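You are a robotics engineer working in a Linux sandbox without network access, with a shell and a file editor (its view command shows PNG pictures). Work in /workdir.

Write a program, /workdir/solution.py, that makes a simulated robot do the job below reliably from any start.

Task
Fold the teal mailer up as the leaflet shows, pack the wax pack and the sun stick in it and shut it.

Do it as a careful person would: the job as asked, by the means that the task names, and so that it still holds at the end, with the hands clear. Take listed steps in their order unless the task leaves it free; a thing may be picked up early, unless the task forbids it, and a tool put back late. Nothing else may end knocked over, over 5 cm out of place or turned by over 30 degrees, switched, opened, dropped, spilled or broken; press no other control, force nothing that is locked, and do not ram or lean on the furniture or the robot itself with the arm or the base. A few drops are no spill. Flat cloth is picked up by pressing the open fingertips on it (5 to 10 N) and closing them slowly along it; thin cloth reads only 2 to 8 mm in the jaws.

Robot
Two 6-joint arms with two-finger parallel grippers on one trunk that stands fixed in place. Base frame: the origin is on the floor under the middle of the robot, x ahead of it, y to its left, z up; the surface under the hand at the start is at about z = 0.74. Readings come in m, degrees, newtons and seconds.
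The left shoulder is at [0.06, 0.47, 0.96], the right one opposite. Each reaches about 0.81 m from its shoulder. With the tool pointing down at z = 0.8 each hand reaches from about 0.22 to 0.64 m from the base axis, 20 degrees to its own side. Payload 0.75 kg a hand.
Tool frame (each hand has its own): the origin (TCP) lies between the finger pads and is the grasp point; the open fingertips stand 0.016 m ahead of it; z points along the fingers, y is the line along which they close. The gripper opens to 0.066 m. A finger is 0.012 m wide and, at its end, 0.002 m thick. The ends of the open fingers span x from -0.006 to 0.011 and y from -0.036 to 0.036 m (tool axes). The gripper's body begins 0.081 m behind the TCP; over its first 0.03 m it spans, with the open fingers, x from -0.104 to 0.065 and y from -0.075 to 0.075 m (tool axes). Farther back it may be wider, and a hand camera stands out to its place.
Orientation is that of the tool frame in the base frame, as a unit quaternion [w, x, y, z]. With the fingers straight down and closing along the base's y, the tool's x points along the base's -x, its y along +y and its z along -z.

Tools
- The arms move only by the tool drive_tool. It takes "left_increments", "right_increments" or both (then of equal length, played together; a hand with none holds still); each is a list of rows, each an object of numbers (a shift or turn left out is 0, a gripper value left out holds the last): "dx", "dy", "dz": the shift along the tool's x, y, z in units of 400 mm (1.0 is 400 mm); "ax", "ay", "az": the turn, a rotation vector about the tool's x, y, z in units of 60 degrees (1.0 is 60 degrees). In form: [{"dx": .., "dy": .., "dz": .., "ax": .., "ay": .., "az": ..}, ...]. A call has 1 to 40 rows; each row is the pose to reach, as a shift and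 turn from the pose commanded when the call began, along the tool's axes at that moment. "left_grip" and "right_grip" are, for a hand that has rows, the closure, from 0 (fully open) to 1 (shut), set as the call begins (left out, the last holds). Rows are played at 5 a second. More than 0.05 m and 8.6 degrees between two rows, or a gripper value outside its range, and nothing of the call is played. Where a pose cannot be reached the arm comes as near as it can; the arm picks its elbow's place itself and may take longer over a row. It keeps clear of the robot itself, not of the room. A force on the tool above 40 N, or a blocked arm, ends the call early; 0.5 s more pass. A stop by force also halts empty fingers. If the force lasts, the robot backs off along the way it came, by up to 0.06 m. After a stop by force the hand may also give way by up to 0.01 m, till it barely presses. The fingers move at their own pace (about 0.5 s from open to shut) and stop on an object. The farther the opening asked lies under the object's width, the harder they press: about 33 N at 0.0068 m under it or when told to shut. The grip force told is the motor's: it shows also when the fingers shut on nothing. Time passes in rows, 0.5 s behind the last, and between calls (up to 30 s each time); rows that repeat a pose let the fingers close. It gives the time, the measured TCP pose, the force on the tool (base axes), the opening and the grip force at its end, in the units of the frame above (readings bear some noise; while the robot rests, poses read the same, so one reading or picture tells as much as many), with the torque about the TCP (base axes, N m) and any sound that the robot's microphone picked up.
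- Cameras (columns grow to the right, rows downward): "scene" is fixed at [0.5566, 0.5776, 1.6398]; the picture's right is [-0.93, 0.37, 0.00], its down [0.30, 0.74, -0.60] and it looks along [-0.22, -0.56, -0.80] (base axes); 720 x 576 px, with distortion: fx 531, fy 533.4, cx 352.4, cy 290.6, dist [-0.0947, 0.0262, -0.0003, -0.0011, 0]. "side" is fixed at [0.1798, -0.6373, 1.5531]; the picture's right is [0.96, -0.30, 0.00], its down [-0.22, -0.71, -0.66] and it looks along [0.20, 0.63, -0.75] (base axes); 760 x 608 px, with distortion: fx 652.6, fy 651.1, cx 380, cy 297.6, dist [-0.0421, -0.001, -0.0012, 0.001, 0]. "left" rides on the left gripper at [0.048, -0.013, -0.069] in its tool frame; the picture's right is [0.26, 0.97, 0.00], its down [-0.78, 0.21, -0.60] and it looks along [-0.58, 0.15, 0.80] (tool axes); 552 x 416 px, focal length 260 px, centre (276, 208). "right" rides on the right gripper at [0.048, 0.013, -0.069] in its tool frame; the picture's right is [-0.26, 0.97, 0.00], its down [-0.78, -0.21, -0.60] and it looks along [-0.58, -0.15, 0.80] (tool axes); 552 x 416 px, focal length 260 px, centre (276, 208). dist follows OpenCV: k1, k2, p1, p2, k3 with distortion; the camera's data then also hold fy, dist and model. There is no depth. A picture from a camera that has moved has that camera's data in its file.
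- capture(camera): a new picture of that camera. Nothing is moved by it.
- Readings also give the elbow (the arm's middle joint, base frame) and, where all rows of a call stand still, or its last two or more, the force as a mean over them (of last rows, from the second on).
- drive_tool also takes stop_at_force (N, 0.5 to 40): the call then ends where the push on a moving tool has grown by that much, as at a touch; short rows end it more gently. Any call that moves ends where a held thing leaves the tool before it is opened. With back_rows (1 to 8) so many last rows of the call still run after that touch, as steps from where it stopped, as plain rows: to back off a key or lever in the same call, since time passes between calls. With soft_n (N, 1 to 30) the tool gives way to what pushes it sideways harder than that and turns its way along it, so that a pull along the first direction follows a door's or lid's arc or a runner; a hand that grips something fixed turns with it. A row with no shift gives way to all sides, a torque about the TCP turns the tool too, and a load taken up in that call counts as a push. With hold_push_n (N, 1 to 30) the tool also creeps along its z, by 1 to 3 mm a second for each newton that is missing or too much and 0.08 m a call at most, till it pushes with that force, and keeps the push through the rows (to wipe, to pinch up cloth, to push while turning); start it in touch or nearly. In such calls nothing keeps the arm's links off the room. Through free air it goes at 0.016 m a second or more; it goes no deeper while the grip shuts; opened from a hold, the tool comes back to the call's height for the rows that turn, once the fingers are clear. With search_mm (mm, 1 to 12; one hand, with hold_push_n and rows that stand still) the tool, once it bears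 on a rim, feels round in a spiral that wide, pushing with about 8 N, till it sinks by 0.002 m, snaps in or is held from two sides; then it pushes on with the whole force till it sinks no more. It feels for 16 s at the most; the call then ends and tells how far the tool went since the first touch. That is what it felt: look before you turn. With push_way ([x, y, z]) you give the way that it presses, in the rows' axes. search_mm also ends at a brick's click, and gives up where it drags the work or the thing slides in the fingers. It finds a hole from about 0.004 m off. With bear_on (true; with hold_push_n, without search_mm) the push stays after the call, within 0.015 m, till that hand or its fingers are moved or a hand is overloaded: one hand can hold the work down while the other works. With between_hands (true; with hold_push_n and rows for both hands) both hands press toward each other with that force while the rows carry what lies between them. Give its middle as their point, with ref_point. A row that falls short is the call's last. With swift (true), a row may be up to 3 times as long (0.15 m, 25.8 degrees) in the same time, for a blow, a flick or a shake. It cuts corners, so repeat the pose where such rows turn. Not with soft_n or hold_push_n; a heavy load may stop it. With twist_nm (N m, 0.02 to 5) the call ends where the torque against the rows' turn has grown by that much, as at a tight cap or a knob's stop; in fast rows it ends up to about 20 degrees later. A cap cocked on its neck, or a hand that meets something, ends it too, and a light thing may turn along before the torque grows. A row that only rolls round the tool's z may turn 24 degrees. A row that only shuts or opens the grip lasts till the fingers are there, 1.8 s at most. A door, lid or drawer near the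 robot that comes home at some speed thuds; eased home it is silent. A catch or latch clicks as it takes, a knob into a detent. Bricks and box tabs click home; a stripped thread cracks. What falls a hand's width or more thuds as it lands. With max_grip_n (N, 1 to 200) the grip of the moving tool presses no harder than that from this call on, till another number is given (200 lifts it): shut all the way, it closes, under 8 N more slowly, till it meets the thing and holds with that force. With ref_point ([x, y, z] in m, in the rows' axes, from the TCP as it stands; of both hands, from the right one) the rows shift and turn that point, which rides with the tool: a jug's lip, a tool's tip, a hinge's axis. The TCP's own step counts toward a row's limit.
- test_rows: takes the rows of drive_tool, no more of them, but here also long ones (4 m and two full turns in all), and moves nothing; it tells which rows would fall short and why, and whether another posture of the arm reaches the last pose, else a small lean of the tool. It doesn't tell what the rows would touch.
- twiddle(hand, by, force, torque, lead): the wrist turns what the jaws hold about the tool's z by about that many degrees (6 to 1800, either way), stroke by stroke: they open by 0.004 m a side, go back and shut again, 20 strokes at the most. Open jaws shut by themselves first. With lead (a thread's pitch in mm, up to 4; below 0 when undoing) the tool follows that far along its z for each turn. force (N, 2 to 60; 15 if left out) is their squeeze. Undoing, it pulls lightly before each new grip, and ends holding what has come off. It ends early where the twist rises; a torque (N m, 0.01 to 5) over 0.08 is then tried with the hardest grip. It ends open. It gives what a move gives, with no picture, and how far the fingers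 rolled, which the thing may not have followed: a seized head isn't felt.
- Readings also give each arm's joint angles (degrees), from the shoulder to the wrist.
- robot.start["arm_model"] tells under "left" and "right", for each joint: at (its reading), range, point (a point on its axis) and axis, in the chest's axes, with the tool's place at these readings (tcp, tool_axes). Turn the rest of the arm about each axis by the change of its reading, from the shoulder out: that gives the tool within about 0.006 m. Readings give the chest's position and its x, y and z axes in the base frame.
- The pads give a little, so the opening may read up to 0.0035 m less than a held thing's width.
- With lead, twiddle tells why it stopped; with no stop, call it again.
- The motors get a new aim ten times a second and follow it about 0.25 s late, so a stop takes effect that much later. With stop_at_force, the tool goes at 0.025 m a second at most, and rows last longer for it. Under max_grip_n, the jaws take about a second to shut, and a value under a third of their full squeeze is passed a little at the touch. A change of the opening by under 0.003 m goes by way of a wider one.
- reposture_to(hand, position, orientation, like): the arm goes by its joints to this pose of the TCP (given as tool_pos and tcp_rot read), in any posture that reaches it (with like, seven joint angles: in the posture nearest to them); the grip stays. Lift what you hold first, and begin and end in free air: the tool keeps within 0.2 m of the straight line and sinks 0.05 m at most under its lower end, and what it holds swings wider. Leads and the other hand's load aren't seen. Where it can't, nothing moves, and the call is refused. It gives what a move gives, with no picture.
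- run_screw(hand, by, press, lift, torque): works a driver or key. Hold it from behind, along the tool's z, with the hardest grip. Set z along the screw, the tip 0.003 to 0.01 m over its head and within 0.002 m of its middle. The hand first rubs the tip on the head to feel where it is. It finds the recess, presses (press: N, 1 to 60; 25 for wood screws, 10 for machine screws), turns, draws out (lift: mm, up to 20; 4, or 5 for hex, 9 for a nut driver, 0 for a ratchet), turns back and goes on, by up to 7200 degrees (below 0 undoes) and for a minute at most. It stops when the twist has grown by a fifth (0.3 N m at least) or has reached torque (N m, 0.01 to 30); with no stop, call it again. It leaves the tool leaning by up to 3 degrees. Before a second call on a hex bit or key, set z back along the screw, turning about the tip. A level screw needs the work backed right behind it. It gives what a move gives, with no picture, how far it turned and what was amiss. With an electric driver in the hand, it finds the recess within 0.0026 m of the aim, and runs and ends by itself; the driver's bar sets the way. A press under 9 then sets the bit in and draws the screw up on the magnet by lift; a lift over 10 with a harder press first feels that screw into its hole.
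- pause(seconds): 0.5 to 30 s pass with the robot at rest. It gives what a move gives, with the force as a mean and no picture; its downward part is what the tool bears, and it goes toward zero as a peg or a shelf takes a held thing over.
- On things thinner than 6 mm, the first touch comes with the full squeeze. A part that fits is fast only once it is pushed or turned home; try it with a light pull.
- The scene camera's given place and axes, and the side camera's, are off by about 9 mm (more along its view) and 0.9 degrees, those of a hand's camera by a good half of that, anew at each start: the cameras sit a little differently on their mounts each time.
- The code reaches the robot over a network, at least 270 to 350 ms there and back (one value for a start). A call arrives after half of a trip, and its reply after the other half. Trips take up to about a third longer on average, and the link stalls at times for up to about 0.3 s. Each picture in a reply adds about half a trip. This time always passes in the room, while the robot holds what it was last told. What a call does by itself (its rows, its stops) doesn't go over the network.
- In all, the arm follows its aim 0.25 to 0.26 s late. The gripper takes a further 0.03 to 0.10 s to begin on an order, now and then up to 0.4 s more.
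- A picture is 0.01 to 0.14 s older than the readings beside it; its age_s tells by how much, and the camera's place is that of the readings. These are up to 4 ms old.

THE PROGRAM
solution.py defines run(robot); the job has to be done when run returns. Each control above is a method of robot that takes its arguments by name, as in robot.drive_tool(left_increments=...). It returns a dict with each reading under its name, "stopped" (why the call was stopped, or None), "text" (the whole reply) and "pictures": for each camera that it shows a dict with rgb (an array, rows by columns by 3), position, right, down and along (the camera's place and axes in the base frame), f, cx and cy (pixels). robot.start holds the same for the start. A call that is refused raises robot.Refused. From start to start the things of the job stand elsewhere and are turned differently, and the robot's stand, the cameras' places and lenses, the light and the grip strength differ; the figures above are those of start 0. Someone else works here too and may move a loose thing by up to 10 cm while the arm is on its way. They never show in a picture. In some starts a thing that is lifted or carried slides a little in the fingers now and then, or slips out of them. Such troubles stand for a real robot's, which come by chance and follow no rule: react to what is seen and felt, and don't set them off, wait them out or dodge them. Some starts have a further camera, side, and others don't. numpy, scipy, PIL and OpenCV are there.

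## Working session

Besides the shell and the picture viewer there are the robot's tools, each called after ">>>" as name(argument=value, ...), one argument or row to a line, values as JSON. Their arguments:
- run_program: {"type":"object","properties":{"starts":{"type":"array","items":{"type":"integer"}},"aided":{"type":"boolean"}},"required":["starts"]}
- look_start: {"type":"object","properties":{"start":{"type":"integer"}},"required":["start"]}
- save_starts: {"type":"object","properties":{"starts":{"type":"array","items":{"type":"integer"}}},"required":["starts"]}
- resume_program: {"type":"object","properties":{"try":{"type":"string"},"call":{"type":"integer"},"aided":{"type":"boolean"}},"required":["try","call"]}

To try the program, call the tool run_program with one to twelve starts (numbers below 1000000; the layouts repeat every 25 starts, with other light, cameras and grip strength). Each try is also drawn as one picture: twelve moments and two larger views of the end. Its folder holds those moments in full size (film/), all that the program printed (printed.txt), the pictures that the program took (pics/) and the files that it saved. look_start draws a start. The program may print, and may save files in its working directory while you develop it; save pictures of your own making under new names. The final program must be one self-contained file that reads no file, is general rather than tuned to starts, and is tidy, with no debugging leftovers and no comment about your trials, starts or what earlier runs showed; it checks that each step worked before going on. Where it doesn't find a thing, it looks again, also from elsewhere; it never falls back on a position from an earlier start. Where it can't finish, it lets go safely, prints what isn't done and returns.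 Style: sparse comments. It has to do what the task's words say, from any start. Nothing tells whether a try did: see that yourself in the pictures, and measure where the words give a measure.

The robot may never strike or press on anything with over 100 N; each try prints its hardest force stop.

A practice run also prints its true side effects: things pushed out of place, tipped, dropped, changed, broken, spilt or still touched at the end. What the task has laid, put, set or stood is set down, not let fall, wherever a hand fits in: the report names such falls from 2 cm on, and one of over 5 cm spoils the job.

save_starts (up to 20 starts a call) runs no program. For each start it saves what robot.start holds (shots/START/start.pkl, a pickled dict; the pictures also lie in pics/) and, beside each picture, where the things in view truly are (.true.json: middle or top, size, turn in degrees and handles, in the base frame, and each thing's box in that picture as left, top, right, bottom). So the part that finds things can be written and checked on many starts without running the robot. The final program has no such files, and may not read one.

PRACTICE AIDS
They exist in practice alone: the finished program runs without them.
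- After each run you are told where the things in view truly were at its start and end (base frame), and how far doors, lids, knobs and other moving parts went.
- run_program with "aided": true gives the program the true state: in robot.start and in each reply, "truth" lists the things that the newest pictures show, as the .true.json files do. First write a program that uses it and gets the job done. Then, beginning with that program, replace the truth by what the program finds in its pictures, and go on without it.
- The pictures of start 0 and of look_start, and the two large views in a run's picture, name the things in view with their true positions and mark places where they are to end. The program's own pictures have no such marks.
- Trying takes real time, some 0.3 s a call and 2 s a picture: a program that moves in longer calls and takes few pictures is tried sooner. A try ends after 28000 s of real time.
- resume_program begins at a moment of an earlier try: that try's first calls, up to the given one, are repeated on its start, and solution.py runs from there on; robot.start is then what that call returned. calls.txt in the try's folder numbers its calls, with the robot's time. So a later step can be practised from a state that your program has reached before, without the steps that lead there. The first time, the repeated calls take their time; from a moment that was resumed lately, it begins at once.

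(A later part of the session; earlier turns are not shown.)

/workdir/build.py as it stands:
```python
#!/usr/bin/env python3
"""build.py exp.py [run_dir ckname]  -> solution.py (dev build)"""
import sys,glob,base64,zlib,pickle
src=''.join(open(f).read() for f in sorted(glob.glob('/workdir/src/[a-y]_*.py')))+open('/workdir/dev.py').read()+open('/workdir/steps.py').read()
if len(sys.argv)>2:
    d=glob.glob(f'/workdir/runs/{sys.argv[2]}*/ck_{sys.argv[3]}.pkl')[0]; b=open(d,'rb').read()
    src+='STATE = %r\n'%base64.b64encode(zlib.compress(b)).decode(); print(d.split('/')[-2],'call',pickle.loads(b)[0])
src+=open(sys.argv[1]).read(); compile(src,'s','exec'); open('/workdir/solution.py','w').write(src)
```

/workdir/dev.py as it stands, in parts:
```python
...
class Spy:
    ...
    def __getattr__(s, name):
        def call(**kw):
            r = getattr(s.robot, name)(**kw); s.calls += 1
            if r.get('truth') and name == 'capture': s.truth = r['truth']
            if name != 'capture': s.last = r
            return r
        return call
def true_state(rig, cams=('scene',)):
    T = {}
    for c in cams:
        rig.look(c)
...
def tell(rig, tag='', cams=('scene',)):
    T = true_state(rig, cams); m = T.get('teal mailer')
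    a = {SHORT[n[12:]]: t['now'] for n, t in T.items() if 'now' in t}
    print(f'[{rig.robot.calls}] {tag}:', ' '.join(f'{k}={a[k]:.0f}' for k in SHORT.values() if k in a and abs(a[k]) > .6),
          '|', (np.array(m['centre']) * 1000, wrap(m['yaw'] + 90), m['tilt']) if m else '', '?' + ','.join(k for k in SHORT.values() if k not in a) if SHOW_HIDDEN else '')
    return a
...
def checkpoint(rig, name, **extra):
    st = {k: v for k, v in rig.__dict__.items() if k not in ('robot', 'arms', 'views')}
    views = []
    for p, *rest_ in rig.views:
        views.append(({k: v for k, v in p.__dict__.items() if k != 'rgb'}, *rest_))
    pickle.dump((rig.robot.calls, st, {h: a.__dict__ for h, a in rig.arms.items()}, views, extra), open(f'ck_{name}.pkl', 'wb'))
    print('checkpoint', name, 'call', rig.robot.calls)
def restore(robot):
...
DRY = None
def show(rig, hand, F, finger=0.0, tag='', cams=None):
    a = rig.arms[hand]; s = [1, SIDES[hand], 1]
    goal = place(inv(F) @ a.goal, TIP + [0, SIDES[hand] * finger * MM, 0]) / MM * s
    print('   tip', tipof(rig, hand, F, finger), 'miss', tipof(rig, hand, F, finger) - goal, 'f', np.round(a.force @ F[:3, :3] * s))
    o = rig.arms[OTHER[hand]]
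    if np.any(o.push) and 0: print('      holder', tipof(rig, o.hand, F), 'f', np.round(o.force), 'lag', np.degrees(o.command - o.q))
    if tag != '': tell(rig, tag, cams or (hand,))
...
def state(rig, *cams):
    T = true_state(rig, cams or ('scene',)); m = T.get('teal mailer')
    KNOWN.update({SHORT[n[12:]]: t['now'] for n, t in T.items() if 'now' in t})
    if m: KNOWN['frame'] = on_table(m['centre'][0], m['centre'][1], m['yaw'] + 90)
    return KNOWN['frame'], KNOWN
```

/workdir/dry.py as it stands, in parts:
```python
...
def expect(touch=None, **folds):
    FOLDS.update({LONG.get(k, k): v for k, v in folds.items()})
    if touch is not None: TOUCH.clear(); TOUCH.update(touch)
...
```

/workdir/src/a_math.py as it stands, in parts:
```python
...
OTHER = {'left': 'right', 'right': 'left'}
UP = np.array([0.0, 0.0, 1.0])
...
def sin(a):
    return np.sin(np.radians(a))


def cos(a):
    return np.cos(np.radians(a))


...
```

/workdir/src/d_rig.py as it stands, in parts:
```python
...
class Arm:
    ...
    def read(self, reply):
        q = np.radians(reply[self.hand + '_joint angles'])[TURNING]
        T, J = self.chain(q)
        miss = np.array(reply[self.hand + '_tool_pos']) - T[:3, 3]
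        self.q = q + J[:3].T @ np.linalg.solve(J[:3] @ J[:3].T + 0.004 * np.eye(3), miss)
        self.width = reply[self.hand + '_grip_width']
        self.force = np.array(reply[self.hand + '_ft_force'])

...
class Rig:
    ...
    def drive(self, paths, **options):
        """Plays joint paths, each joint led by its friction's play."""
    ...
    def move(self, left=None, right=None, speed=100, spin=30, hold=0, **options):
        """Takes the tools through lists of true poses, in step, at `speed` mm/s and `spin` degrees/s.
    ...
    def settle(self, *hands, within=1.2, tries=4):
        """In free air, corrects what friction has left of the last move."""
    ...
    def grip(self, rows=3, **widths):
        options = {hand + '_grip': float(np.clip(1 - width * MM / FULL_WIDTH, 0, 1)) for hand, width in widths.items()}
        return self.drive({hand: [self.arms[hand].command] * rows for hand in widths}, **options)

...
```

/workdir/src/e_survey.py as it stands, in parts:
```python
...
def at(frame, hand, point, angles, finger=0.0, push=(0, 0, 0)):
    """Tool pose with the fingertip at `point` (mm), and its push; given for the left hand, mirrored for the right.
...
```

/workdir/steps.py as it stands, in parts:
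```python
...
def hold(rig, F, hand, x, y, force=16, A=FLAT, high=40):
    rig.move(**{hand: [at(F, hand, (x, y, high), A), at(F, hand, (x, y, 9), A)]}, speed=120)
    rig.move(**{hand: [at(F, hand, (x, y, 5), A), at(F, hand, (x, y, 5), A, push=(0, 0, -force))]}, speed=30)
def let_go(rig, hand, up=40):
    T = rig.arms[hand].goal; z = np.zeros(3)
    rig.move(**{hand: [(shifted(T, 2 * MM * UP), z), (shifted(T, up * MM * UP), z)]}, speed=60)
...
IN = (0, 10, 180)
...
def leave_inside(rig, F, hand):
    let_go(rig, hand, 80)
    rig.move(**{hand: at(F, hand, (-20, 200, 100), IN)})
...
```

```bash
cd /workdir && cat >> steps.py <<'E'
def flap(o, c, r):
    """Point (y, z) on the inner wall's outer face, and the way in which it folds."""
    u = lambda a: np.array([cos(a), sin(a)])
    n = u(o + c + 90)
    return np.array([83.2, 1.3]) + 63.2 * u(o) + 6.8 * u(o + c / 2) + r * u(o + c) - 1.3 * n, n
def nudge_front(rig, F, hand):
    A = (-80, 45, -90)
    rig.move(**{hand: [at(F, hand, (-95, 130, 80), A), at(F, hand, (-95, 60, 48), A)]})
    expect({hand: ['front']})
    rig.move(**{hand: [at(F, hand, (-56, 60, 50), A), at(F, hand, (-50, 60, 50), A)]}, speed=40); show(rig, hand, F, 0, 'nudge')
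    rig.move(**{hand: [at(F, hand, (-85, 60, 50), A), at(F, hand, (-90, 150, 90), A)]}); expect(F=82)
def raise_side(rig, F, hand):
    A = (-88, 45, -90); x = -22; s = hand[0]
    def spot(y, z, push=(0, 0)):
        return at(F, hand, (x, y, z), A, 33, (0, *push))
    def arc(t, push=0, r=63.7):
        return spot(150 + r * cos(t), 1.3 + r * sin(t), (-push * cos(t), -push * sin(t)))
    expect({hand: ['inner', 'top', 'outer']})
    rig.move(**{hand: [spot(226, 40), spot(221, 7)]}, speed=120); rig.settle(hand)
    rig.move(**{hand: [spot(219, 0.5), spot(219, 0.5, (0, -6)), spot(213.7, 1, (-10, -5)), arc(0, 8)]}, speed=15, hold=1); show(rig, hand, F, 33)
    rig.move(**{hand: [arc(t, 7) for t in (10, 20, 30, 40)] + [arc(48, 3, 60)]}, speed=25); show(rig, hand, F, 33, 'cranked')
    for ocs in (((8, 55, 48), (25, 50, 44)), ((50, 45, 42), (75, 45, 42), (90, 55, 42))):
        rig.move(**{hand: [spot(*flap(*oc)[0], flap(*oc)[1]) for oc in ocs]}, speed=50); show(rig, hand, F, 33, str(ocs[-1]), (hand, 'scene'))
    rig.move(**{hand: [spot(110, 112), spot(190, 105)]}); tell(rig, 'released', (hand, 'scene'))
    expect(**{s + 'o': 47, s + 't': 12, s + 'i': 12})
ROLL = (0, 22, 0)
def roll_side(rig, F, hand, K):
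    s = hand[0]; w = 52; x = -2
    def spot(y, z, push=(0, 0)):
        return at(F, hand, (x, y, z), ROLL, -w / 2, (0, *push))
    o, c = K[s + 'o'], K[s + 't'] + K[s + 'i']
    y, z = flap(o, c, 62)[0]
    rig.move(**{hand: [at(F, hand, (x, y + 60, z), (-45, 5, -45)), spot(y + 30, z - 30)]}, **{hand + '_grip': 1 - w / 66}); show(rig, hand, F, -w / 2, 'before')
    for ocs in (((60, 35, 32), (75, 45, 36), (90, 55, 40)), ((90, 75, 40), (90, 95, 40)), ((90, 110, 41), (90, 125, 45))):
        rig.move(**{hand: [spot(*flap(*oc)[0], flap(*oc)[1]) for oc in ocs]}, speed=40); show(rig, hand, F, -w / 2, str(ocs[-1]), (hand, 'scene'))
def pinch_side(rig, F, hand):
    x = -2
    for w, z in ((40, 36), (28, 30), (16, 26), (0, 25)):
        rig.move(**{hand: at(F, hand, (x, 84.5 - max(w, 9) / 2, z), ROLL)}, speed=40)
        r = rig.grip(**{hand: w}); show(rig, hand, F, 0, f'w{w}'); print(rig.arms[hand].width, r.get('text', '')[-200:])
    rig.grip(**{hand: 25}); tell(rig, 'open', (hand,))
    rig.move(**{hand: [at(F, hand, (x, 80, 85), ROLL), at(F, hand, (-30, 150, 110), ROLL)]}); tell(rig, 'done', (hand, 'scene'))
H2 = (-90, 20, 180)
def hold_across(rig, F, hand, force=20):
    rig.move(**{hand: at(F, hand, (-30, 150, 100), H2)}, spin=40)
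    hold(rig, F, hand, -18, 22, force, H2, 80)
def leave_across(rig, F, hand):
    let_go(rig, hand, 80)
    rig.move(**{hand: at(F, hand, (-30, 170, 110), H2)})
def side_wall(rig, hand):
    other = OTHER[hand]; F, K = state(rig, 'scene', 'side')
    rig.grip(**{hand: 66, other: 0})
    hold_across(rig, F, other)
    F, K = state(rig, 'scene', other)
    raise_side(rig, F, hand); checkpoint(rig, hand[0] + 'a')
    F, K = state(rig, 'scene', hand)
    roll_side(rig, F, hand, K); checkpoint(rig, hand[0] + 'b')
    expect(**{hand[0] + k: v for k, v in dict(o=90, t=62, i=62).items()})
    leave_across(rig, F, other)
    pinch_side(rig, F, hand)
    expect(**{hand[0] + k: 90 for k in 'oti'})
E
cat > x14.py <<'E'
def run(robot):
    rig, _ = restore(robot)
    F, K = state(rig)
    hold(rig, F, 'left', -3, 30, 20, IN, 80)
    nudge_front(rig, F, 'right')
    leave_inside(rig, F, 'left')
    checkpoint(rig, 'n')
    side_wall(rig, 'right')
    checkpoint(rig, 's1')
E
./build.py x14.py 028 e2 && ./dry.py 0.414 -0.001 -4 B=84 Lid=8 F=66 lfe=90 rfe=90 lbe=90 rbe=80 lw=26 rw=26 | grep -v '^   tip'
```

```text
028_start6 call 269
  !nudge_front:819 right singular 17.7 [ 52.  28. 122. 120.  18. -54.]
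  !nudge_front:822 right singular 17.8 [ 51.  27. 121. 115.  18. -50.]
  !let_go:715 l:cam-lid 7.0 3
  !leave_inside:802 l:cam-tuck 5.6 0
  !hold:711 l:rail-tuck 0.9 5; l:rail-lid 0.9 8; l:rail-left wing 1.2 6; l:finger-front 4.8 8; l:finger-left front ear 3.7 8
  !hold:712 l:finger-left front ear 1.3 4; l:rail-left wing 1.5 3; l:rail-lid 0.9 4; l:finger-front 4.0 4; l:finger-left back ear 5.0 4
  !raise_side:834 hands 13.3 (('cam'), ('finger'))
  !roll_side:846 hands 21.7 (('cam'), ('finger'))
  !roll_side:846 r:stalk-tuck 1.6 2; hands 3.7 (('cam'), ('finger'))
  !roll_side:846 r:stalk-tuck 0.9 2; hands 0.9 (('cam'), ('rail'))
  !let_go:715 l:finger-front 2.4 0; l:finger-left front ear 1.2 0; l:finger-left back ear 2.4 0; l:rail-left wing 0.9 2; l:rail-left back ear 4.4 0; l:rail-left front ear 4.8 0; l:rail-front 4.6 0; l:rail-lid 0.5 9; hands 1.4 (('cam'), ('rail')); l:rail-tuck 0.4 10
  !leave_across:860 l:rail-tuck 1.6 1
  !pinch_side:850 r:stalk-tuck 1.0 0
  !pinch_side:851 r:finger-right front ear 3.0 2; r:stalk-tuck 1.0 2
0.04 
  !pinch_side:850 r:finger-right back ear 6.3 0; r:stalk-tuck 0.8 1
  !pinch_side:851 r:finger-right back ear 3.8 2; r:stalk-tuck 0.8 0
0.028000000000000004 
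  !pinch_side:850 r:finger-right back ear 6.3 0; r:stalk-tuck 1.8 0
  !pinch_side:851 r:finger-right back ear 3.1 0; r:stalk-tuck 1.8 0
0.016 
  !pinch_side:850 r:finger-right back ear 4.3 0; r:finger-right front ear 6.4 0; r:stalk-tuck 1.3 0
  !pinch_side:851 r:finger-right back ear 3.2 0; r:finger-right front ear 1.0 0; r:stalk-tuck 1.3 0
0.0 
  !pinch_side:852 r:stalk-tuck 1.3 0
  !pinch_side:853 r:stalk-tuck 1.8 1
```

```bash
cd /workdir && python3 - <<'E'
s=open('steps.py').read()
s=s[:s.index("H2 = (-90, 20, 180)")]
s=s.replace("ROLL = (0, 22, 0)","ROLL = (0, 18, 180)").replace("at(F, hand, (x, y, z), ROLL, -w / 2, (0, *push))","at(F, hand, (x, y, z), ROLL, w / 2, (0, *push))").replace("show(rig, hand, F, -w / 2,","show(rig, hand, F, w / 2,")
s=s.replace("[at(F, hand, (x, y + 60, z), (-45, 5, -45)), spot(y + 30, z - 30)]}, **","[at(F, hand, (x - 20, y + 85, z), ROLL), spot(y + 30, z - 30)]}, spin=40, **")
s=s.replace("A = (-88, 45, -90); x = -22","A = (-88, 45, -90); x = -28")
s+='''CLAMP = (-90, 42, 180)
def clamp_front(rig, F, hand, t):
    x = -49 - 55 * cos(t)
    rig.move(**{hand: at(F, hand, (x - 10, 110, 110), CLAMP)}, spin=40, **{hand + '_grip': 0.5})
    expect({hand: ['front']})
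    rig.move(**{hand: [at(F, hand, (x, 40, 80), CLAMP), at(F, hand, (x, 26, 49), CLAMP)]}, speed=60); rig.settle(hand)
    rig.grip(**{hand: 0}); expect(F=90); show(rig, hand, F, 0, 'clamped'); print(rig.arms[hand].width)
    T, _ = at(F, hand, (x, 26, 49), CLAMP)
    rig.move(**{hand: (T, -10 * UP)}); show(rig, hand, F, 0, 'pressed')
def unclamp(rig, F, hand):
    rig.move(**{hand: (rig.arms[hand].goal, 0 * UP)}); rig.grip(**{hand: 30})
    rig.move(**{hand: [at(F, hand, (-52, 45, 85), CLAMP), at(F, hand, (-60, 150, 110), CLAMP)]})
def side_wall(rig, hand):
    other = OTHER[hand]; F, K = state(rig, 'scene', 'side')
    rig.move(**{hand: at(F, hand, (-30, 240, 90), (-88, 45, -90))}, spin=40, **{hand + '_grip': 0})
    clamp_front(rig, F, other, K['F'])
    F, K = state(rig, 'scene', other)
    raise_side(rig, F, hand); checkpoint(rig, hand[0] + 'a')
    F, K = state(rig, 'scene', hand)
    roll_side(rig, F, hand, K); checkpoint(rig, hand[0] + 'b')
    expect(**{hand[0] + k: v for k, v in dict(o=90, t=62, i=62).items()})
    pinch_side(rig, F, hand)
    expect(**{hand[0] + k: 90 for k in 'oti'})
    unclamp(rig, F, other)
'''
open('steps.py','w').write(s)
E
cat > x14.py <<'E'
def run(robot):
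    rig, _ = restore(robot)
    side_wall(rig, 'right')
    checkpoint(rig, 's1')
    if DRY: side_wall(rig, 'left')
E
./build.py x14.py 028 e2 && ./dry.py 0.414 -0.001 -4 B=84 Lid=8 F=80 lfe=90 rfe=90 lbe=90 rbe=80 lw=26 rw=26 | grep -v '^   tip'
```

```text
028_start6 call 269
0.0
  !roll_side:846 hands 19.4 (('cam'), ('rail'))
  !roll_side:846 hands 25.0 (('cam'), ('rail')); r:cam-right wing 6.4 2
  !pinch_side:850 r:finger-right back ear 7.0 0; hands 22.5 (('cam'), ('rail'))
  !pinch_side:851 r:finger-right front ear 2.9 0; hands 22.5 (('cam'), ('rail'))
0.04 
  !pinch_side:850 r:finger-right back ear 6.0 0; r:cam-right wing 5.1 1
  !pinch_side:851 r:finger-right back ear 3.2 0; r:cam-right wing 5.1 2
0.028000000000000004 
  !pinch_side:850 r:finger-right back ear 6.2 0; r:cam-right wing 3.2 0
  !pinch_side:851 r:finger-right back ear 2.7 2; r:cam-right wing 3.2 0
0.016 
  !pinch_side:850 r:finger-right front ear 6.3 0; r:finger-right back ear 4.1 0; r:cam-right wing 2.0 0
  !pinch_side:851 r:finger-right front ear 0.5 2; r:finger-right back ear 2.9 0; r:cam-right wing 2.0 2
0.0 
  !pinch_side:852 r:cam-right wing 2.0 2
  !unclamp:864 l:finger-front 0.9 0
  !unclamp:865 l:rail-left wing 6.5 1
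  !clamp_front:859 r:rail-right wing 2.8 7; r:finger-right top 3.1 9; r:finger-right inner 3.3 9; r:finger-right outer 6.9 9
  !clamp_front:860 r:finger-right top 2.9 0; r:finger-right inner 5.0 0; r:finger-right outer 6.8 0; r:rail-right wing 4.5 0
0.0
  !clamp_front:862 r:finger-right inner 2.1 1; r:finger-right top 0.6 1; r:rail-right wing 2.0 0; r:finger-right outer 0.6 1
  !roll_side:846 hands 19.3 (('rail'), ('cam'))
  !roll_side:846 hands 25.0 (('rail'), ('cam')); l:cam-left wing 6.6 2
  !pinch_side:850 hands 21.0 (('rail'), ('cam'))
  !pinch_side:851 l:finger-left front ear 2.8 0; hands 21.0 (('rail'), ('cam'))
0.04 
  !pinch_side:850 l:cam-left wing 5.5 1
  !pinch_side:851 l:cam-left wing 5.5 2
0.028000000000000004 
  !pinch_side:850 l:cam-left wing 3.7 0
  !pinch_side:851 l:cam-left wing 3.7 2
0.016 
  !pinch_side:850 l:finger-left front ear 5.8 0; l:finger-left back ear 5.9 0; l:cam-left wing 1.6 0
  !pinch_side:851 l:finger-left front ear 0.7 0; l:finger-left back ear 2.6 2; l:cam-left wing 1.6 0
0.0 
  !pinch_side:852 l:cam-left wing 1.6 0
  !unclamp:864 r:finger-front 1.0 1; r:finger-right top 6.6 0; r:finger-right inner 6.8 0; r:rail-right wing 4.4 1
  !unclamp:864 r:rail-right wing 4.4 0
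  !unclamp:865 r:rail-right wing 2.2 0
```

```bash
cd /workdir && sed -i 's/ROLL = (0, 18, 180)/ROLL = (0, 22, 180)/' steps.py && ./build.py x14.py 028 e2
```

```text
028_start6 call 269
```

>>> resume_program(
  try="runs/028_start6",
  call=269,
  aided=true,
)

```text
start 6: the program ran to its end; ended at 548 s after 66 calls; force stops 0; side effects: none; picture: runs/029_start6/film.png
truly, at the start (base frame, m): teal mailer middle [0.37, 0.003, 0.741], turned -113.0 degrees; wax pack middle [0.418, 0.376, 0.75], turned -17.0 degrees; teal mailer inside top [0.373, 0.001, 0.743], turned -113.0 degrees; sun stick middle [0.482, -0.311, 0.749], turned -20.0 degrees; teal mailer right outer wall middle [0.325, -0.103, 0.741], turned to -0.0 degrees (shut 90.0, open 0.0); teal mailer right wall top middle [0.312, -0.135, 0.741], turned to -0.0 degrees (shut 90.0, open 0.0); teal mailer right back ear middle [0.403, -0.121, 0.741], turned to 0.0 degrees (shut 90.0, open 0.0); teal mailer right inner wall middle [0.298, -0.167, 0.741], turned to -0.0 degrees (shut 90.0, open 0.0); teal mailer right front ear middle [0.258, -0.06, 0.741], turned to -0.0 degrees (shut 90.0, open 0.0); teal mailer back wall middle [0.444, -0.029, 0.741], turned to -0.0 degrees (shut 90.0, open 0.0); teal mailer right lid wing middle [0.479, -0.147, 0.741], turned to 0.0 degrees (shut 90.0, open 0.0); teal mailer front wall middle [0.296, 0.034, 0.741], turned to 0.0 degrees (shut 90.0, open 0.0); teal mailer left front ear middle [0.336, 0.127, 0.741], turned to -0.0 degrees (shut 90.0, open 0.0); teal mailer lid middle [0.517, -0.059, 0.741], turned to -0.0 degrees (shut 90.0, open 0.0); teal mailer left outer wall middle [0.414, 0.109, 0.741], turned to -0.0 degrees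 (shut 90.0, open 0.0); teal mailer left wall top middle [0.428, 0.141, 0.741], turned to -0.0 degrees (shut 90.0, open 0.0)
truly, at the end (base frame, m): teal mailer middle [0.402, -0.015, 0.741], turned -94.0 degrees; wax pack middle [0.418, 0.376, 0.75], turned -17.0 degrees; teal mailer inside top [0.406, -0.015, 0.743], turned -94.0 degrees; sun stick middle [0.482, -0.311, 0.749], turned -20.0 degrees; teal mailer right inner wall middle [0.395, -0.111, 0.811], turned to 74.5 degrees (shut 90.0, open 0.0); teal mailer right wall top middle [0.393, -0.138, 0.794], turned to 27.8 degrees (shut 90.0, open 0.0); teal mailer right front ear middle [0.362, -0.092, 0.775], turned to 90.0 degrees (shut 90.0, open 0.0); teal mailer right outer wall middle [0.394, -0.118, 0.766], turned to 51.0 degrees (shut 90.0, open 0.0); teal mailer right lid wing middle [0.456, -0.112, 0.85], turned to 25.2 degrees (shut 90.0, open 0.0); teal mailer right back ear middle [0.432, -0.101, 0.776], turned to 79.8 degrees (shut 90.0, open 0.0); teal mailer left front ear middle [0.374, 0.067, 0.775], turned to 90.1 degrees (shut 90.0, open 0.0); teal mailer left lid wing middle [0.47, 0.073, 0.85], turned to 26.3 degrees (shut 90.0, open 0.0); teal mailer left inner wall middle [0.416, 0.169, 0.743], turned to 0.9 degrees (shut 90.0, open 0.0); teal mailer left wall top middle [0.413, 0.135, 0.742], turned to 0.8 degrees (shut 90.0, open 0.0); teal mailer left outer wall middle [0.411, 0.1, 0.742], turned to 0.5 degrees (shut 90.0, open 0.0); teal mailer front wall middle [0.347, -0.011, 0.772], turned to 78.4 degrees (shut 90.0, open 0.0)
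truly, parts that move: teal mailer right outer wall turns from 90 (shut) to 0 (open) degrees: -0 at the start, -0.1 to 90.4 on the way, 51 at the end; teal mailer right wall top turns from 90 (shut) to 0 (open) degrees: -0 at the start, -0 to 57.4 on the way, 27.8 at the end; teal mailer right back ear turns from 90 (shut) to 0 (open) degrees: 0 at the start, -6.8 to 149.1 on the way, 79.8 at the end; teal mailer right inner wall turns from 90 (shut) to 0 (open) degrees: -0 at the start, -0 to 129.1 on the way, 74.5 at the end; teal mailer right front ear turns from 90 (shut) to 0 (open) degrees: -0 at the start, -1 to 167.2 on the way, 90 at the end; teal mailer back wall turns from 90 (shut) to 0 (open) degrees: -0 at the start, -0 to 84 on the way, 75.5 at the end; teal mailer right lid wing turns from 90 (shut) to 0 (open) degrees: 0 at the start, -1.3 to 51.8 on the way, 25.2 at the end; teal mailer front wall turns from 90 (shut) to 0 (open) degrees: 0 at the start, 0 to 90.2 on the way, 78.4 at the end
91.7] miss [ 0.3  2.5 -2.8] f [-3. 10.  2.]
[309] (90, 55, 40): F=90 B=75 Lid=7 lfe=90 lbe=93 rfe=90 rbe=90 ro=90 rt=16 ri=45 rw=25 | (array([395.,  -2., 741.]), -4.0, 0) 
   tip [-0.4 39.6 66. ] miss [ 1.6  1.4 -0.9] f [-4. 10.  3.]
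[312] (90, 95, 40): F=90 B=75 Lid=7 lfe=90 lbe=93 rfe=90 rbe=90 ro=90 rt=28 ri=72 rw=25 | (array([395.,  -2., 741.]), -4.0, 0) 
   tip [-0.7 41.1 42.7] miss [ 1.3  1.5 -0.2] f [ 0. -2.  4.]
[315] (90, 125, 45): F=90 B=75 Lid=7 lfe=90 lbe=93 rfe=90 rbe=90 ro=90 rt=26 ri=102 rw=25 | (array([395.,  -2., 741.]), -4.0, 0) 
checkpoint rb call 315
   tip [-0.2 65.6 36.9] miss [1.8 1.1 0.9] f [-3.  7.  2.]
[318] w40: F=90 B=75 Lid=7 lfe=90 lbe=93 rfe=90 rbe=90 ro=90 rt=22 ri=116 rw=25 | (array([395.,  -2., 741.]), -4.0, 0) 
0.0414 1792, -0.2641, 1.1537]
right joints allow a turn about the tool's z of: [270.0, -70.0]
chest position: [-0.0002, -0.0001, 0.9601]
chest axes: [[1.0, 0.0, 0.0003], [0.0, 1.0, 0.0], [-0.0003, 0.0, 1.0]]
   tip [-0.9 71.  28.4] miss [ 1.1  0.5 -1.6] f [ 1. -2. -1.]
[321] w28: F=90 B=75 Lid=7 lfe=90 lbe=93 rfe=90 rbe=90 ro=90 rt=23 ri=129 rw=25 | (array([395.,  -2., 742.]), -4.0, 0) 
0.0289 0.2651, 1.1559]
right joints allow a turn about the tool's z of: [270.0, -70.0]
chest position: [-0.0002, -0.0001, 0.9601]
chest axes: [[1.0, 0.0, 0.0002], [0.0, 1.0, -0.0001], [-0.0002, 0.0001, 1.0]]
stopped: stopped in row 3 (right hand): the held thing left the tool; the commanded pose is now the measured one
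   tip [-1.7 77.  26.8] miss [0. 0. 0.] f [1. 0. 1.]
[324] w16: F=90 B=75 Lid=7 lfe=90 lbe=93 rfe=91 rbe=90 ro=90 rt=44 ri=124 rw=25 | (array([395.,  -3., 742.]), -4.0, 0) 
0.0173 position: [0.0, -0.0001, 0.9601]
chest axes: [[1.0, 0.0, 0.0], [0.0, 1.0, 0.0], [0.0, 0.0, 1.0]]
stopped in row 3 (right hand): the held thing left the tool; the commanded pose is now the measured one
   tip [-1.9 81.  24.7] miss [ 0.1  1.  -0.3] f [ 3. -9.  0.]
[327] w0: F=90 B=75 lfe=90 lbe=93 lw=26 rfe=90 rbe=90 ro=90 rt=57 ri=122 rw=25 | (array([395.,  -2., 742.]), -5.0, 0) 
0.008 _elbow: [0.1781, -0.2699, 1.1624]
right joints allow a turn about the tool's z of: [270.0, -70.0]
chest position: [0.0, -0.0001, 0.9601]
chest axes: [[1.0, 0.0, 0.0], [0.0, 1.0, 0.0], [0.0, 0.0, 1.0]]
[329] open: F=90 B=75 lfe=90 lbe=93 lw=26 rfe=90 rbe=90 ro=90 rt=50 ri=120 rw=25 | (array([395.,  -3., 742.]), -5.0, 0) 
[332] done: F=89 B=75 lfe=90 lbe=93 lw=26 rfe=90 rbe=80 ro=52 rt=28 ri=75 rw=25 | (array([395.,  -4., 742.]), -5.0, 1) 
checkpoint s1 call 335
```

```bash
cd /workdir && head -22 runs/029_start6/printed.txt | cut -c1-200; ./mm.py 029 12 4 420 right 0
```

```text
   tip [-71.4  24.2  53.7] miss [ 0.3 -1.8  4.7] f [ 5. -4. -2.]
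[281] clamped: F=90 B=80 Lid=8 lfe=90 lbe=93 lt=1 lw=26 rfe=90 rbe=80 rt=1 | (array([394.,  -2., 742.]), -5.0, 0) 
0.0023
   tip [-71.3  24.7  53.5] miss [ 0.4 -1.3  4.4] f [-1.  2. 19.]
[283] pressed: F=90 B=80 Lid=8 lfe=90 lbe=93 lt=1 lw=26 rfe=90 rbe=80 rt=1 | (array([394.,  -2., 741.]), -5.0, 0) 
   tip [-28.9 212.5   2.4] miss [-0.9 -1.2  1.1] f [-1.  9. -4.]
   tip [-28.8 193.6  46.7] miss [-0.8  3.5  0.8] f [-3.  9.  1.]
[292] cranked: F=90 B=80 lfe=90 lbe=93 lw=26 rfe=90 rbe=80 rt=23 ri=24 rw=25 | (array([395.,  -1., 741.]), -4.0, 0) 
   tip [-28.5 156.6  76.4] miss [-0.5 -0.9  1. ] f [-0.  3. -5.]
[295] (25, 50, 44): F=90 B=80 lfe=90 lbe=93 lw=26 rfe=90 rbe=80 ro=11 rt=23 ri=51 rw=25 | (array([395.,  -1., 741.]), -4.0, 0) 
   tip [-29.1  46.9  94. ] miss [-1.1  0.5 -1.7] f [-5.  7.  2.]
[298] (90, 55, 42): F=90 B=75 Lid=7 lfe=90 lbe=93 rfe=90 rbe=82 ro=70 rt=24 ri=63 rw=25 | (array([395.,  -1., 741.]), -4.0, 0) 
[301] released: F=90 B=75 Lid=7 lfe=90 lbe=93 lt=1 lw=26 rfe=90 rt=9 ri=32 rw=25 | (array([395.,  -1., 742.]), -4.0, 0) 
checkpoint ra call 301
   tip [ -2.8 228.8  14.7] miss [-0.8 -1.4  1. ] f [-3.  4.  3.]
[306] before: F=90 B=75 Lid=7 lfe=90 lbe=93 lt=1 lw=26 rfe=90 ro=33 rt=9 ri=32 | (array([395.,  -2., 742.]), -4.0, 0) 
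   tip [-1.7 50.5 91.7] miss [ 0.3  2.5 -2.8] f [-3. 10.  2.]
[309] (90, 55, 40): F=90 B=75 Lid=7 lfe=90 lbe=93 rfe=90 rbe=90 ro=90 rt=16 ri=45 rw=25 | (array([395.,  -2., 741.]), -4.0, 0) 
   tip [-0.4 39.6 66. ] miss [ 1.6  1.4 -0.9] f [-4. 10.  3.]
[312] (90, 95, 40): F=90 B=75 Lid=7 lfe=90 lbe=93 rfe=90 rbe=90 ro=90 rt=28 ri=72 rw=25 | (array([395.,  -2., 741.]), -4.0, 0) 
   tip [-0.7 41.1 42.7] miss [ 1.3  1.5 -0.2] f [ 0. -2.  4.]
[315] (90, 125, 45): F=90 B=75 Lid=7 lfe=90 lbe=93 rfe=90 rbe=90 ro=90 rt=26 ri=102 rw=25 | (array([395.,  -2., 741.]), -4.0, 0) 
```

View /workdir/tmp/m.png

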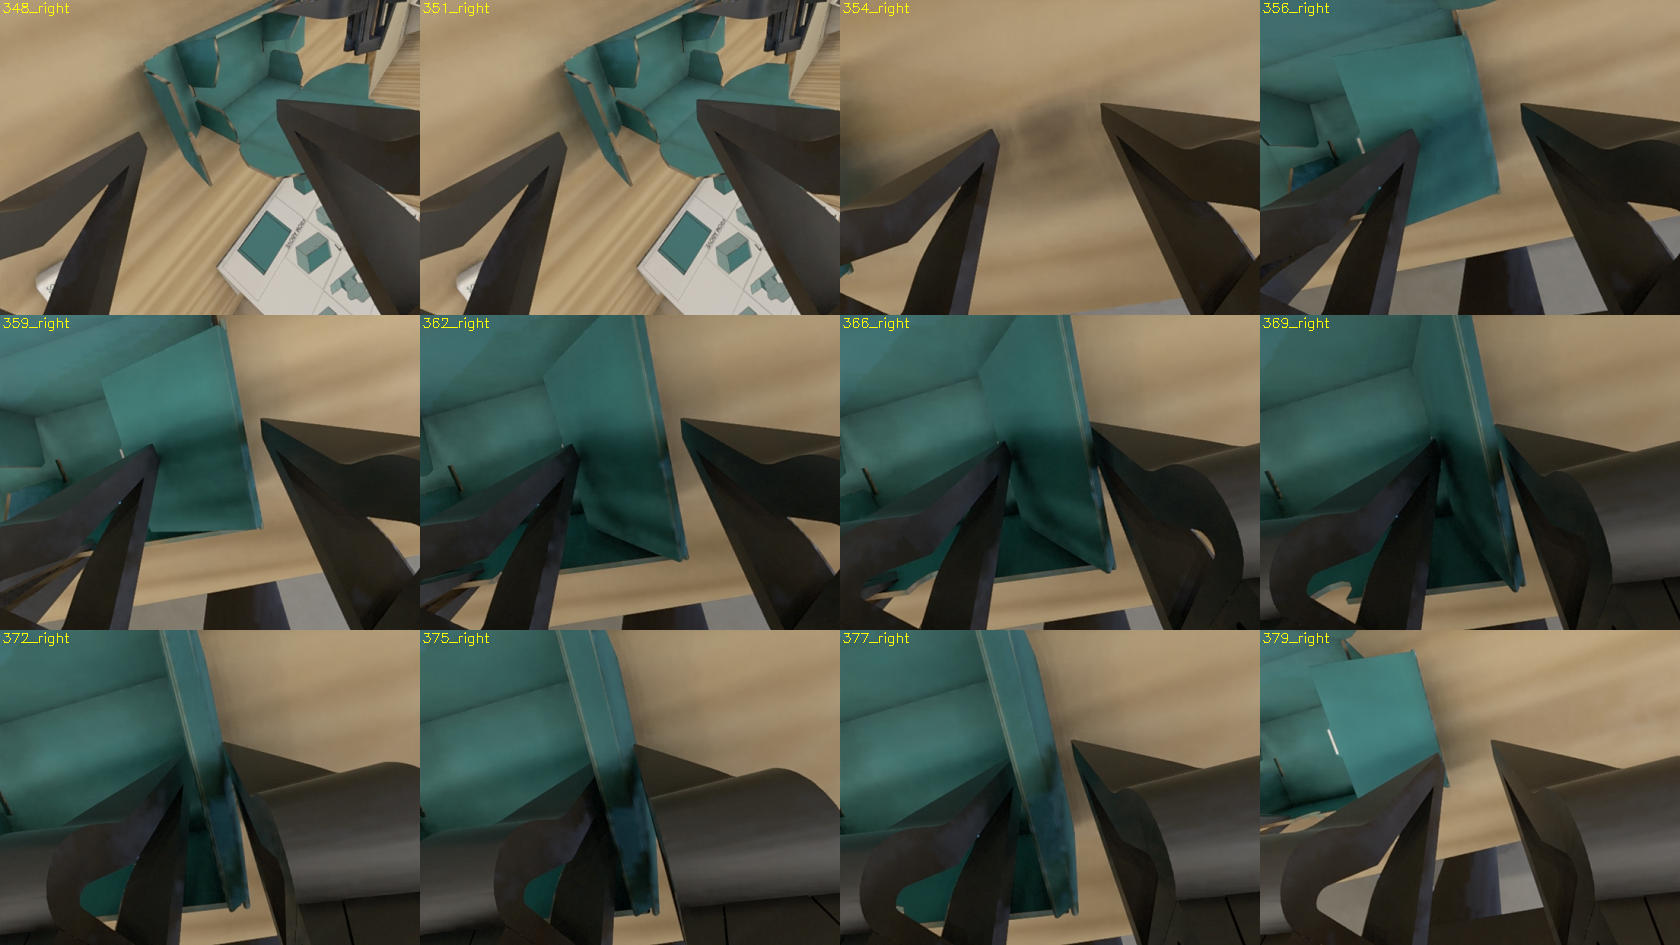

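```bash
cd /workdir && python3 - <<'E'
s=open('dev.py').read()
s=s.replace("            if name != 'capture': s.last = r\n","            if name != 'capture':\n                s.last = r\n                for l in r['text'].split('\\n'):\n                    if any(k in l.lower() for k in ('click', 'sound', 'thud', 'crack', 'heard')): print('   SOUND', l, [k for k in r if 'sound' in k or 'hear' in k])\n")
open('dev.py','w').write(s)
s=open('steps.py').read()
a=s.index("def pinch_side"); b=s.index("CLAMP = ")
s=s[:a]+'''def pinch_side(rig, F, hand):
    x = -2
    for w, z in ((40, 36), (28, 34), (16, 34)):
        rig.move(**{hand: at(F, hand, (x, 84.5 - w / 2, z), ROLL)}, speed=40)
        rig.grip(**{hand: w})
    show(rig, hand, F, 0, f'w{w}')
    rig.move(**{hand: at(F, hand, (x, 80, 34), ROLL)}, speed=40)
    rig.drive({hand: [rig.arms[hand].command] * 8}, max_grip_n=8, **{hand + '_grip': 1}); show(rig, hand, F, 0, 'shut'); print(rig.arms[hand].width)
    for z in (30, 25, 20):
        rig.move(**{hand: at(F, hand, (x, 80, z), ROLL, push=(0, 0, -12))}, speed=15); show(rig, hand, F, 0, f'z{z}'); print(rig.arms[hand].width)
    rig.drive({hand: [rig.arms[hand].command] * 4}, max_grip_n=200, **{hand + '_grip': 1}); show(rig, hand, F, 0, 'hard'); print(rig.arms[hand].width)
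    rig.grip(**{hand: 25}); tell(rig, 'open', (hand,))
    rig.move(**{hand: [at(F, hand, (x, 80, 85), ROLL), at(F, hand, (-30, 150, 110), ROLL)]}); tell(rig, 'done', (hand, 'scene'))
'''+s[b:]
open('steps.py','w').write(s)
E
cat > x14.py <<'E'
def run(robot):
    rig, _ = restore(robot)
    F, K = state(rig, 'right')
    pinch_side(rig, F, 'right')
    unclamp(rig, F, 'left')
    checkpoint(rig, 's1')
E
./build.py x14.py 029 rb
```

```text
029_start6 call 315
```

>>> resume_program(
  try="runs/029_start6",
  call=315,
  aided=true,
)

```text
start 6: the program ran to its end; ended at 557 s after 27 calls; force stops 0; side effects: none; picture: runs/030_start6/film.png
truly, at the start (base frame, m): teal mailer middle [0.37, 0.003, 0.741], turned -113.0 degrees; wax pack middle [0.418, 0.376, 0.75], turned -17.0 degrees; teal mailer inside top [0.373, 0.001, 0.743], turned -113.0 degrees; sun stick middle [0.482, -0.311, 0.749], turned -20.0 degrees; teal mailer right outer wall middle [0.325, -0.103, 0.741], turned to -0.0 degrees (shut 90.0, open 0.0); teal mailer right wall top middle [0.312, -0.135, 0.741], turned to -0.0 degrees (shut 90.0, open 0.0); teal mailer right back ear middle [0.403, -0.121, 0.741], turned to 0.0 degrees (shut 90.0, open 0.0); teal mailer right inner wall middle [0.298, -0.167, 0.741], turned to -0.0 degrees (shut 90.0, open 0.0); teal mailer right front ear middle [0.258, -0.06, 0.741], turned to -0.0 degrees (shut 90.0, open 0.0); teal mailer back wall middle [0.444, -0.029, 0.741], turned to -0.0 degrees (shut 90.0, open 0.0); teal mailer right lid wing middle [0.479, -0.147, 0.741], turned to 0.0 degrees (shut 90.0, open 0.0); teal mailer front wall middle [0.296, 0.034, 0.741], turned to 0.0 degrees (shut 90.0, open 0.0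); teal mailer left front ear middle [0.336, 0.127, 0.741], turned to -0.0 degrees (shut 90.0, open 0.0); teal mailer lid middle [0.517, -0.059, 0.741], turned to -0.0 degrees (shut 90.0, open 0.0); teal mailer left outer wall middle [0.414, 0.109, 0.741], turned to -0.0 degrees (shut 90.0, open 0.0); teal mailer left wall top middle [0.428, 0.141, 0.741], turned to -0.0 degrees (shut 90.0, open 0.0)
truly, at the end (base frame, m): teal mailer middle [0.395, -0.003, 0.741], turned -94.0 degrees; wax pack middle [0.418, 0.376, 0.75], turned -17.0 degrees; teal mailer inside top [0.399, -0.003, 0.743], turned -94.0 degrees; sun stick middle [0.482, -0.311, 0.749], turned -20.0 degrees; teal mailer right wall top middle [0.386, -0.125, 0.795], turned to 32.8 degrees (shut 90.0, open 0.0); teal mailer right inner wall middle [0.388, -0.097, 0.809], turned to 74.9 degrees (shut 90.0, open 0.0); teal mailer right lid wing middle [0.45, -0.1, 0.85], turned to 25.2 degrees (shut 90.0, open 0.0); teal mailer right outer wall middle [0.388, -0.106, 0.766], turned to 51.8 degrees (shut 90.0, open 0.0); teal mailer right front ear middle [0.357, -0.08, 0.774], turned to 90.1 degrees (shut 90.0, open 0.0); teal mailer left front ear middle [0.369, 0.079, 0.774], turned to 90.2 degrees (shut 90.0, open 0.0); teal mailer right back ear middle [0.425, -0.089, 0.776], turned to 79.9 degrees (shut 90.0, open 0.0); teal mailer left inner wall middle [0.409, 0.18, 0.744], turned to 0.9 degrees (shut 90.0, open 0.0); teal mailer left wall top middle [0.407, 0.146, 0.742], turned to 0.9 degrees (shut 90.0, open 0.0); teal mailer left lid wing middle [0.464, 0.085, 0.85], turned to 26.2 degrees (shut 90.0, open 0.0); teal mailer left outer wall middle [0.404, 0.112, 0.742], turned to 0.6 degrees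 (shut 90.0, open 0.0); teal mailer left back ear middle [0.437, 0.073, 0.776], turned to 93.0 degrees (shut 90.0, open 0.0)
truly, parts that move: teal mailer right outer wall turns from 90 (shut) to 0 (open) degrees: -0 at the start, -0.1 to 90.4 on the way, 51.8 at the end; teal mailer right wall top turns from 90 (shut) to 0 (open) degrees: -0 at the start, -0 to 59.9 on the way, 32.8 at the end; teal mailer right back ear turns from 90 (shut) to 0 (open) degrees: 0 at the start, 0 to 90.1 on the way, 79.9 at the end; teal mailer right inner wall turns from 90 (shut) to 0 (open) degrees: -0 at the start, -0 to 129.4 on the way, 74.9 at the end; teal mailer right front ear turns from 90 (shut) to 0 (open) degrees: -0 at the start, -0 to 90.3 on the way, 90.1 at the end; teal mailer back wall turns from 90 (shut) to 0 (open) degrees: -0 at the start, -0 to 83.9 on the way, 75.4 at the end; teal mailer right lid wing turns from 90 (shut) to 0 (open) degrees: 0 at the start, 0 to 25.6 on the way, 25.2 at the end; teal mailer front wall turns from 90 (shut) to 0 (open) degrees: 0 at the start, 0 to 90.2 on the way, 81.2 at the end
   tip [-2.9 76.  34.5] miss [-0.9 -0.5  0.5] f [ 2. -7.  0.]
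[323] w16: F=90 B=75 Lid=7 lfe=90 lbe=93 rfe=90 rbe=90 ro=90 rt=43 ri=123 rw=25 | (array([395.,  -2., 741.]), -4.0, 0) 
   tip [-3.1 78.8 33.6] miss [-1.  -1.2 -0.4] f [ 2. -8.  0.]
[326] shut: F=90 B=75 Lid=7 lfe=90 lbe=93 rfe=90 rbe=90 ro=90 rt=54 ri=123 rw=25 | (array([395.,  -2., 742.]), -4.0, 0) 
0.011
   tip [-3.  79.7 27.8] miss [-0.9 -0.4 -2.2] f [ 0. -4. 14.]
[328] z30: F=90 B=75 lfe=90 lbe=93 lw=26 rfe=90 rbe=90 ro=90 rt=59 ri=120 rw=25 | (array([396.,  -2., 741.]), -4.0, 0) 
0.0087
   tip [-3.3 80.  22.9] miss [-1.3  0.  -2.1] f [-1. -1. 14.]
[330] z25: F=90 B=75 lfe=90 lbe=93 lw=26 rfe=90 rbe=90 ro=90 rt=60 ri=120 rw=25 | (array([395.,  -2., 741.]), -4.0, 0) 
0.0088
   tip [-3.  80.  17.6] miss [-1.  -0.  -2.4] f [-0. -0. 15.]
[332] z20: F=90 B=75 lfe=90 lbe=93 lw=26 rfe=90 rbe=90 ro=90 rt=60 ri=120 rw=25 | (array([395.,  -2., 741.]), -4.0, 0) 
0.0088
   tip [-3.  80.  17.5] miss [-1.  -0.  -2.5] f [-0.  0. 15.]
[334] hard: F=90 B=75 lfe=90 lbe=93 lw=26 rfe=90 rbe=90 ro=90 rt=60 ri=120 rw=25 | (array([395.,  -2., 741.]), -4.0, 0) 
0.009
[336] open: F=89 B=76 lfe=90 lbe=93 lw=26 rfe=90 rbe=90 ro=90 rt=56 ri=120 rw=25 | (array([395.,  -2., 742.]), -4.0, 0) 
[339] done: F=89 B=75 lfe=90 lbe=93 lo=1 lw=26 rfe=90 rbe=80 ro=52 rt=33 ri=75 rw=25 | (array([395.,  -3., 741.]), -4.0, 0) 
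checkpoint s1 call 342
```

```bash
cd /workdir && grep -h "B=1[0-9][0-9]" -B1 runs/01[5-9]*/printed.txt | cut -c1-150 | tail -14; echo; grep -h "F=1[0-9][0-9]" -B1 runs/02[0-4]*/printed.txt | cut -c1-150 | tail -12; grep -n "" runs/024_start6/calls.txt | sed -n '150,172p' | cut -c1-150; cat x12.py
```

```text
   tip [-36.9 -19.5  40.5] miss [-7.1 -4.5 -4. ] f [-11.  11.   3.]
[160] 120: F=112 B=75 Lid=6 lfe=15 lbe=-7 lo=-4 rbe=-7 ro=1 rt=1 rw=-1 | (array([404.,  -2., 743.]), -4.0, 1) 
   tip [-20.2 -19.3  29.4] miss [-7.3 -4.3 -2.3] f [-11.  10.   8.]
[163] 146: F=137 B=75 Lid=6 lfe=-2 lbe=-7 rfe=-3 rbe=-7 rt=1 rw=-1 | (array([405.,  -2., 741.]), -4.0, 0) 
   tip [-17.3 -19.5  26.6] miss [-5.5 -4.5 -3.9] f [-9.  7.  7.]
[166] 150: F=141 B=75 Lid=6 lfe=-10 lbe=-7 rfe=-9 rbe=-7 rt=1 rw=-1 | (array([406.,  -2., 741.]), -4.0, 0) 
150:150 250.6 s drive_tool
151:151 251.8 s drive_tool
152:152 252.9 s drive_tool
153:153 254.0 s drive_tool
154:154 255.2 s drive_tool
155:155 257.7 s drive_tool
156:156 258.1 s capture
157:157 258.5 s capture
158:158 261.4 s drive_tool
159:159 261.7 s capture
160:160 262.2 s capture
161:161 264.0 s drive_tool
162:162 264.4 s capture
163:163 264.9 s capture
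164:164 267.6 s drive_tool
165:165 268.0 s capture
166:166 268.5 s capture
167:167 272.1 s drive_tool
168:168 272.5 s capture
169:169 273.0 s capture
170:170 273.5 s capture
171:171 276.4 s drive_tool
def run(robot):
    rig, _ = restore(robot)
    wall2(rig, true_frame(rig), -1)
    crease_front(rig)
    checkpoint(rig, 'f')
```

```bash
cd /workdir; grep -hE " B=1[0-9][0-9]" runs/01[5-9]*/printed.txt | cut -c1-130 | tail -8; tail -3 runs/019_start6/printed.txt | cut -c1-150; tail -3 runs/024_start6/printed.txt | cut -c1-150; ls runs/024_start6/*.pkl
```

```text
[159] 155: F=1 lfe=29 lbe=-7 rfe=1 rbe=-5 ro=3 rt=1 ri=1 rw=-1 | (array([453., -10., 753.]), -2.0, 6) 
[163] back: B=74 lfe=29 lbe=-7 rfe=1 rbe=-5 rt=1 ri=1 rw=-1 | (array([419., -13., 741.]), 12.0, 0) 
checkpoint w-1 call 164
[166] 150: F=141 B=75 Lid=6 lfe=-10 lbe=-7 rfe=-9 rbe=-7 rt=1 rw=-1 | (array([406.,  -2., 741.]), -4.0, 0) 
[170] back: F=81 B=75 Lid=6 lfe=-2 lw=11 rfe=-1 rbe=-7 rt=1 rw=-1 | (array([406.,  -2., 742.]), -4.0, 0) 
checkpoint f call 171
runs/024_start6/ck_f.pkl
runs/024_start6/ck_l-1.pkl
```

```bash
cd /workdir && grep -hE "B=1[0-9][0-9]|back:" runs/019*/printed.txt | cut -c1-150; sed -n 1,12p runs/019*/printed.txt | cut -c1-150 | tail -3; grep -hE "^\[" runs/024*/printed.txt | cut -c1-120
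```

```text
[79] back: B=31 Lid=1 lw=14 | (array([372.,   7., 741.]), -8.0, 0) 
[102] back: Lid=6 lbe=-7 lw=11 rfe=1 rbe=-7 rt=1 | (array([370.,   7., 742.]), -8.0, 0) 
[140] back: F=2 B=75 Lid=6 lfe=30 lt=1 rfe=1 rbe=-5 ro=2 rt=1 ri=1 rw=-2 | (array([411.,  -7., 750.]), 14.0, 7) 
[163] back: B=74 lfe=29 lbe=-7 rfe=1 rbe=-5 rt=1 ri=1 rw=-1 | (array([419., -13., 741.]), 12.0, 0) 
[79] back: B=31 Lid=1 lw=14 | (array([372.,   7., 741.]), -8.0, 0) 
checkpoint l1 call 79
   tip [144.1  64.9  41.5] miss [-0.9 -2.1 -2.4] f [-10.   4.   4.]
[135] under: F=2 B=77 Lid=6 lfe=27 lbe=-7 lt=1 rbe=-7 rt=1 | (array([397.,   4., 741.]), -2.0, 0) 
[137] 30: F=19 B=77 Lid=6 lfe=31 lbe=-7 lt=1 rbe=-7 rt=1 | (array([397.,   4., 741.]), -2.0, 0) 
[139] 62: F=50 B=77 Lid=6 lfe=33 lbe=-7 lt=1 rbe=-7 rt=1 | (array([397.,   4., 741.]), -2.0, 0) 
[142] back: F=25 B=77 Lid=6 lfe=27 lbe=-7 lt=1 rbe=-7 rt=1 | (array([397.,   4., 741.]), -2.0, 0) 
[157] 60: F=50 B=75 Lid=6 lfe=15 lbe=-7 rbe=-7 rt=1 rw=-1 | (array([404.,  -2., 741.]), -3.0, 0) 
[160] 120: F=112 B=75 Lid=6 lfe=15 lbe=-7 lo=-4 rbe=-7 ro=1 rt=1 rw=-1 | (array([404.,  -2., 743.]), -4.0, 1) 
[163] 146: F=137 B=75 Lid=6 lfe=-2 lbe=-7 rfe=-3 rbe=-7 rt=1 rw=-1 | (array([405.,  -2., 741.]), -4.0, 0) 
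[166] 150: F=141 B=75 Lid=6 lfe=-10 lbe=-7 rfe=-9 rbe=-7 rt=1 rw=-1 | (array([406.,  -2., 741.]), -4.0, 0) 
[170] back: F=81 B=75 Lid=6 lfe=-2 lw=11 rfe=-1 rbe=-7 rt=1 rw=-1 | (array([406.,  -2., 742.]), -4.0, 0) 
```

```bash
cd /workdir && cat >> steps.py <<'E'
def nudge_back(rig, F, hand):
    A = (-108, 45, -90)
    spot = lambda x, y, z: at(F, hand, (x, y, z), A, 33)
    rig.move(**{hand: [spot(110, 170, 70), spot(95, 66, 45)]}); expect({hand: ['back', 'lid', 'wing']})
    rig.move(**{hand: spot(68, 66, 45)}, speed=40); show(rig, hand, F, 33, 'nudge', (hand, 'scene', OTHER[hand]))
    rig.move(**{hand: spot(62, 66, 45)}, speed=40); show(rig, hand, F, 33, 'nudge', (hand, 'scene', OTHER[hand]))
    rig.move(**{hand: [spot(95, 66, 45), spot(105, 170, 70), spot(60, 250, 100)]}); tell(rig, 'nudged', (hand, 'scene')); expect({hand: ['inner', 'outer', 'top']}, B=84)
E
python3 - <<'E'
s=open('/workdir/steps.py').read()
s=s.replace("for z in (30, 25, 20):","for z in (30, 24):")
open('/workdir/steps.py','w').write(s)
E
cat > x14.py <<'E'
def run(robot):
    rig, _ = restore(robot)
    F, K = state(rig, 'right', 'scene')
    rig.move(right=at(F, 'right', (40, 250, 100), (-100, 45, -90), 33))
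    nudge_back(rig, F, 'right')
    F, K = state(rig, 'right', 'scene'); K.setdefault('ro', 33)
    roll_side(rig, F, 'right', K); checkpoint(rig, 'rb')
    pinch_side(rig, F, 'right')
    unclamp(rig, F, 'left')
    checkpoint(rig, 's1')
E
./build.py x14.py 029 ra && ./dry.py 0.395 -0.001 -4 B=75 Lid=8 F=90 lfe=90 rfe=90 lbe=90 rbe=80 lw=26 rw=26 ro=33 rt=9 ri=32 | grep  '!' | head -12
```

```text
029_start6 call 301
  !nudge_back:890 r:finger-right wing 0.8 10; r:finger-lid 0.6 10; r:finger-tuck 1.0 11; r:rail-tuck 1.4 11; r:cam-right wing 1.7 11; r:rail-lid 6.4 11
  !nudge_back:891 r:finger-tuck 0.7 3; r:rail-tuck 0.5 2
  !nudge_back:892 r:finger-tuck 1.7 0; r:rail-tuck 0.8 0
  !nudge_back:893 r:finger-tuck 0.6 1; r:rail-tuck 0.9 0
  !roll_side:849 hands 20.4 (('cam'), ('rail'))
  !pinch_side:853 r:finger-front 6.8 0; hands 23.9 (('cam'), ('rail'))
  !pinch_side:854 r:finger-right front ear 2.8 2; r:finger-front 6.8 0; hands 23.9 (('cam'), ('rail'))
  !pinch_side:853 r:finger-right back ear 6.9 0
  !pinch_side:854 r:finger-right back ear 4.1 0
  !pinch_side:853 r:finger-right back ear 6.9 0
  !pinch_side:854 r:finger-right back ear 4.1 0
  !pinch_side:856 r:finger-right front ear 6.6 0; r:finger-right back ear 5.1 0
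```

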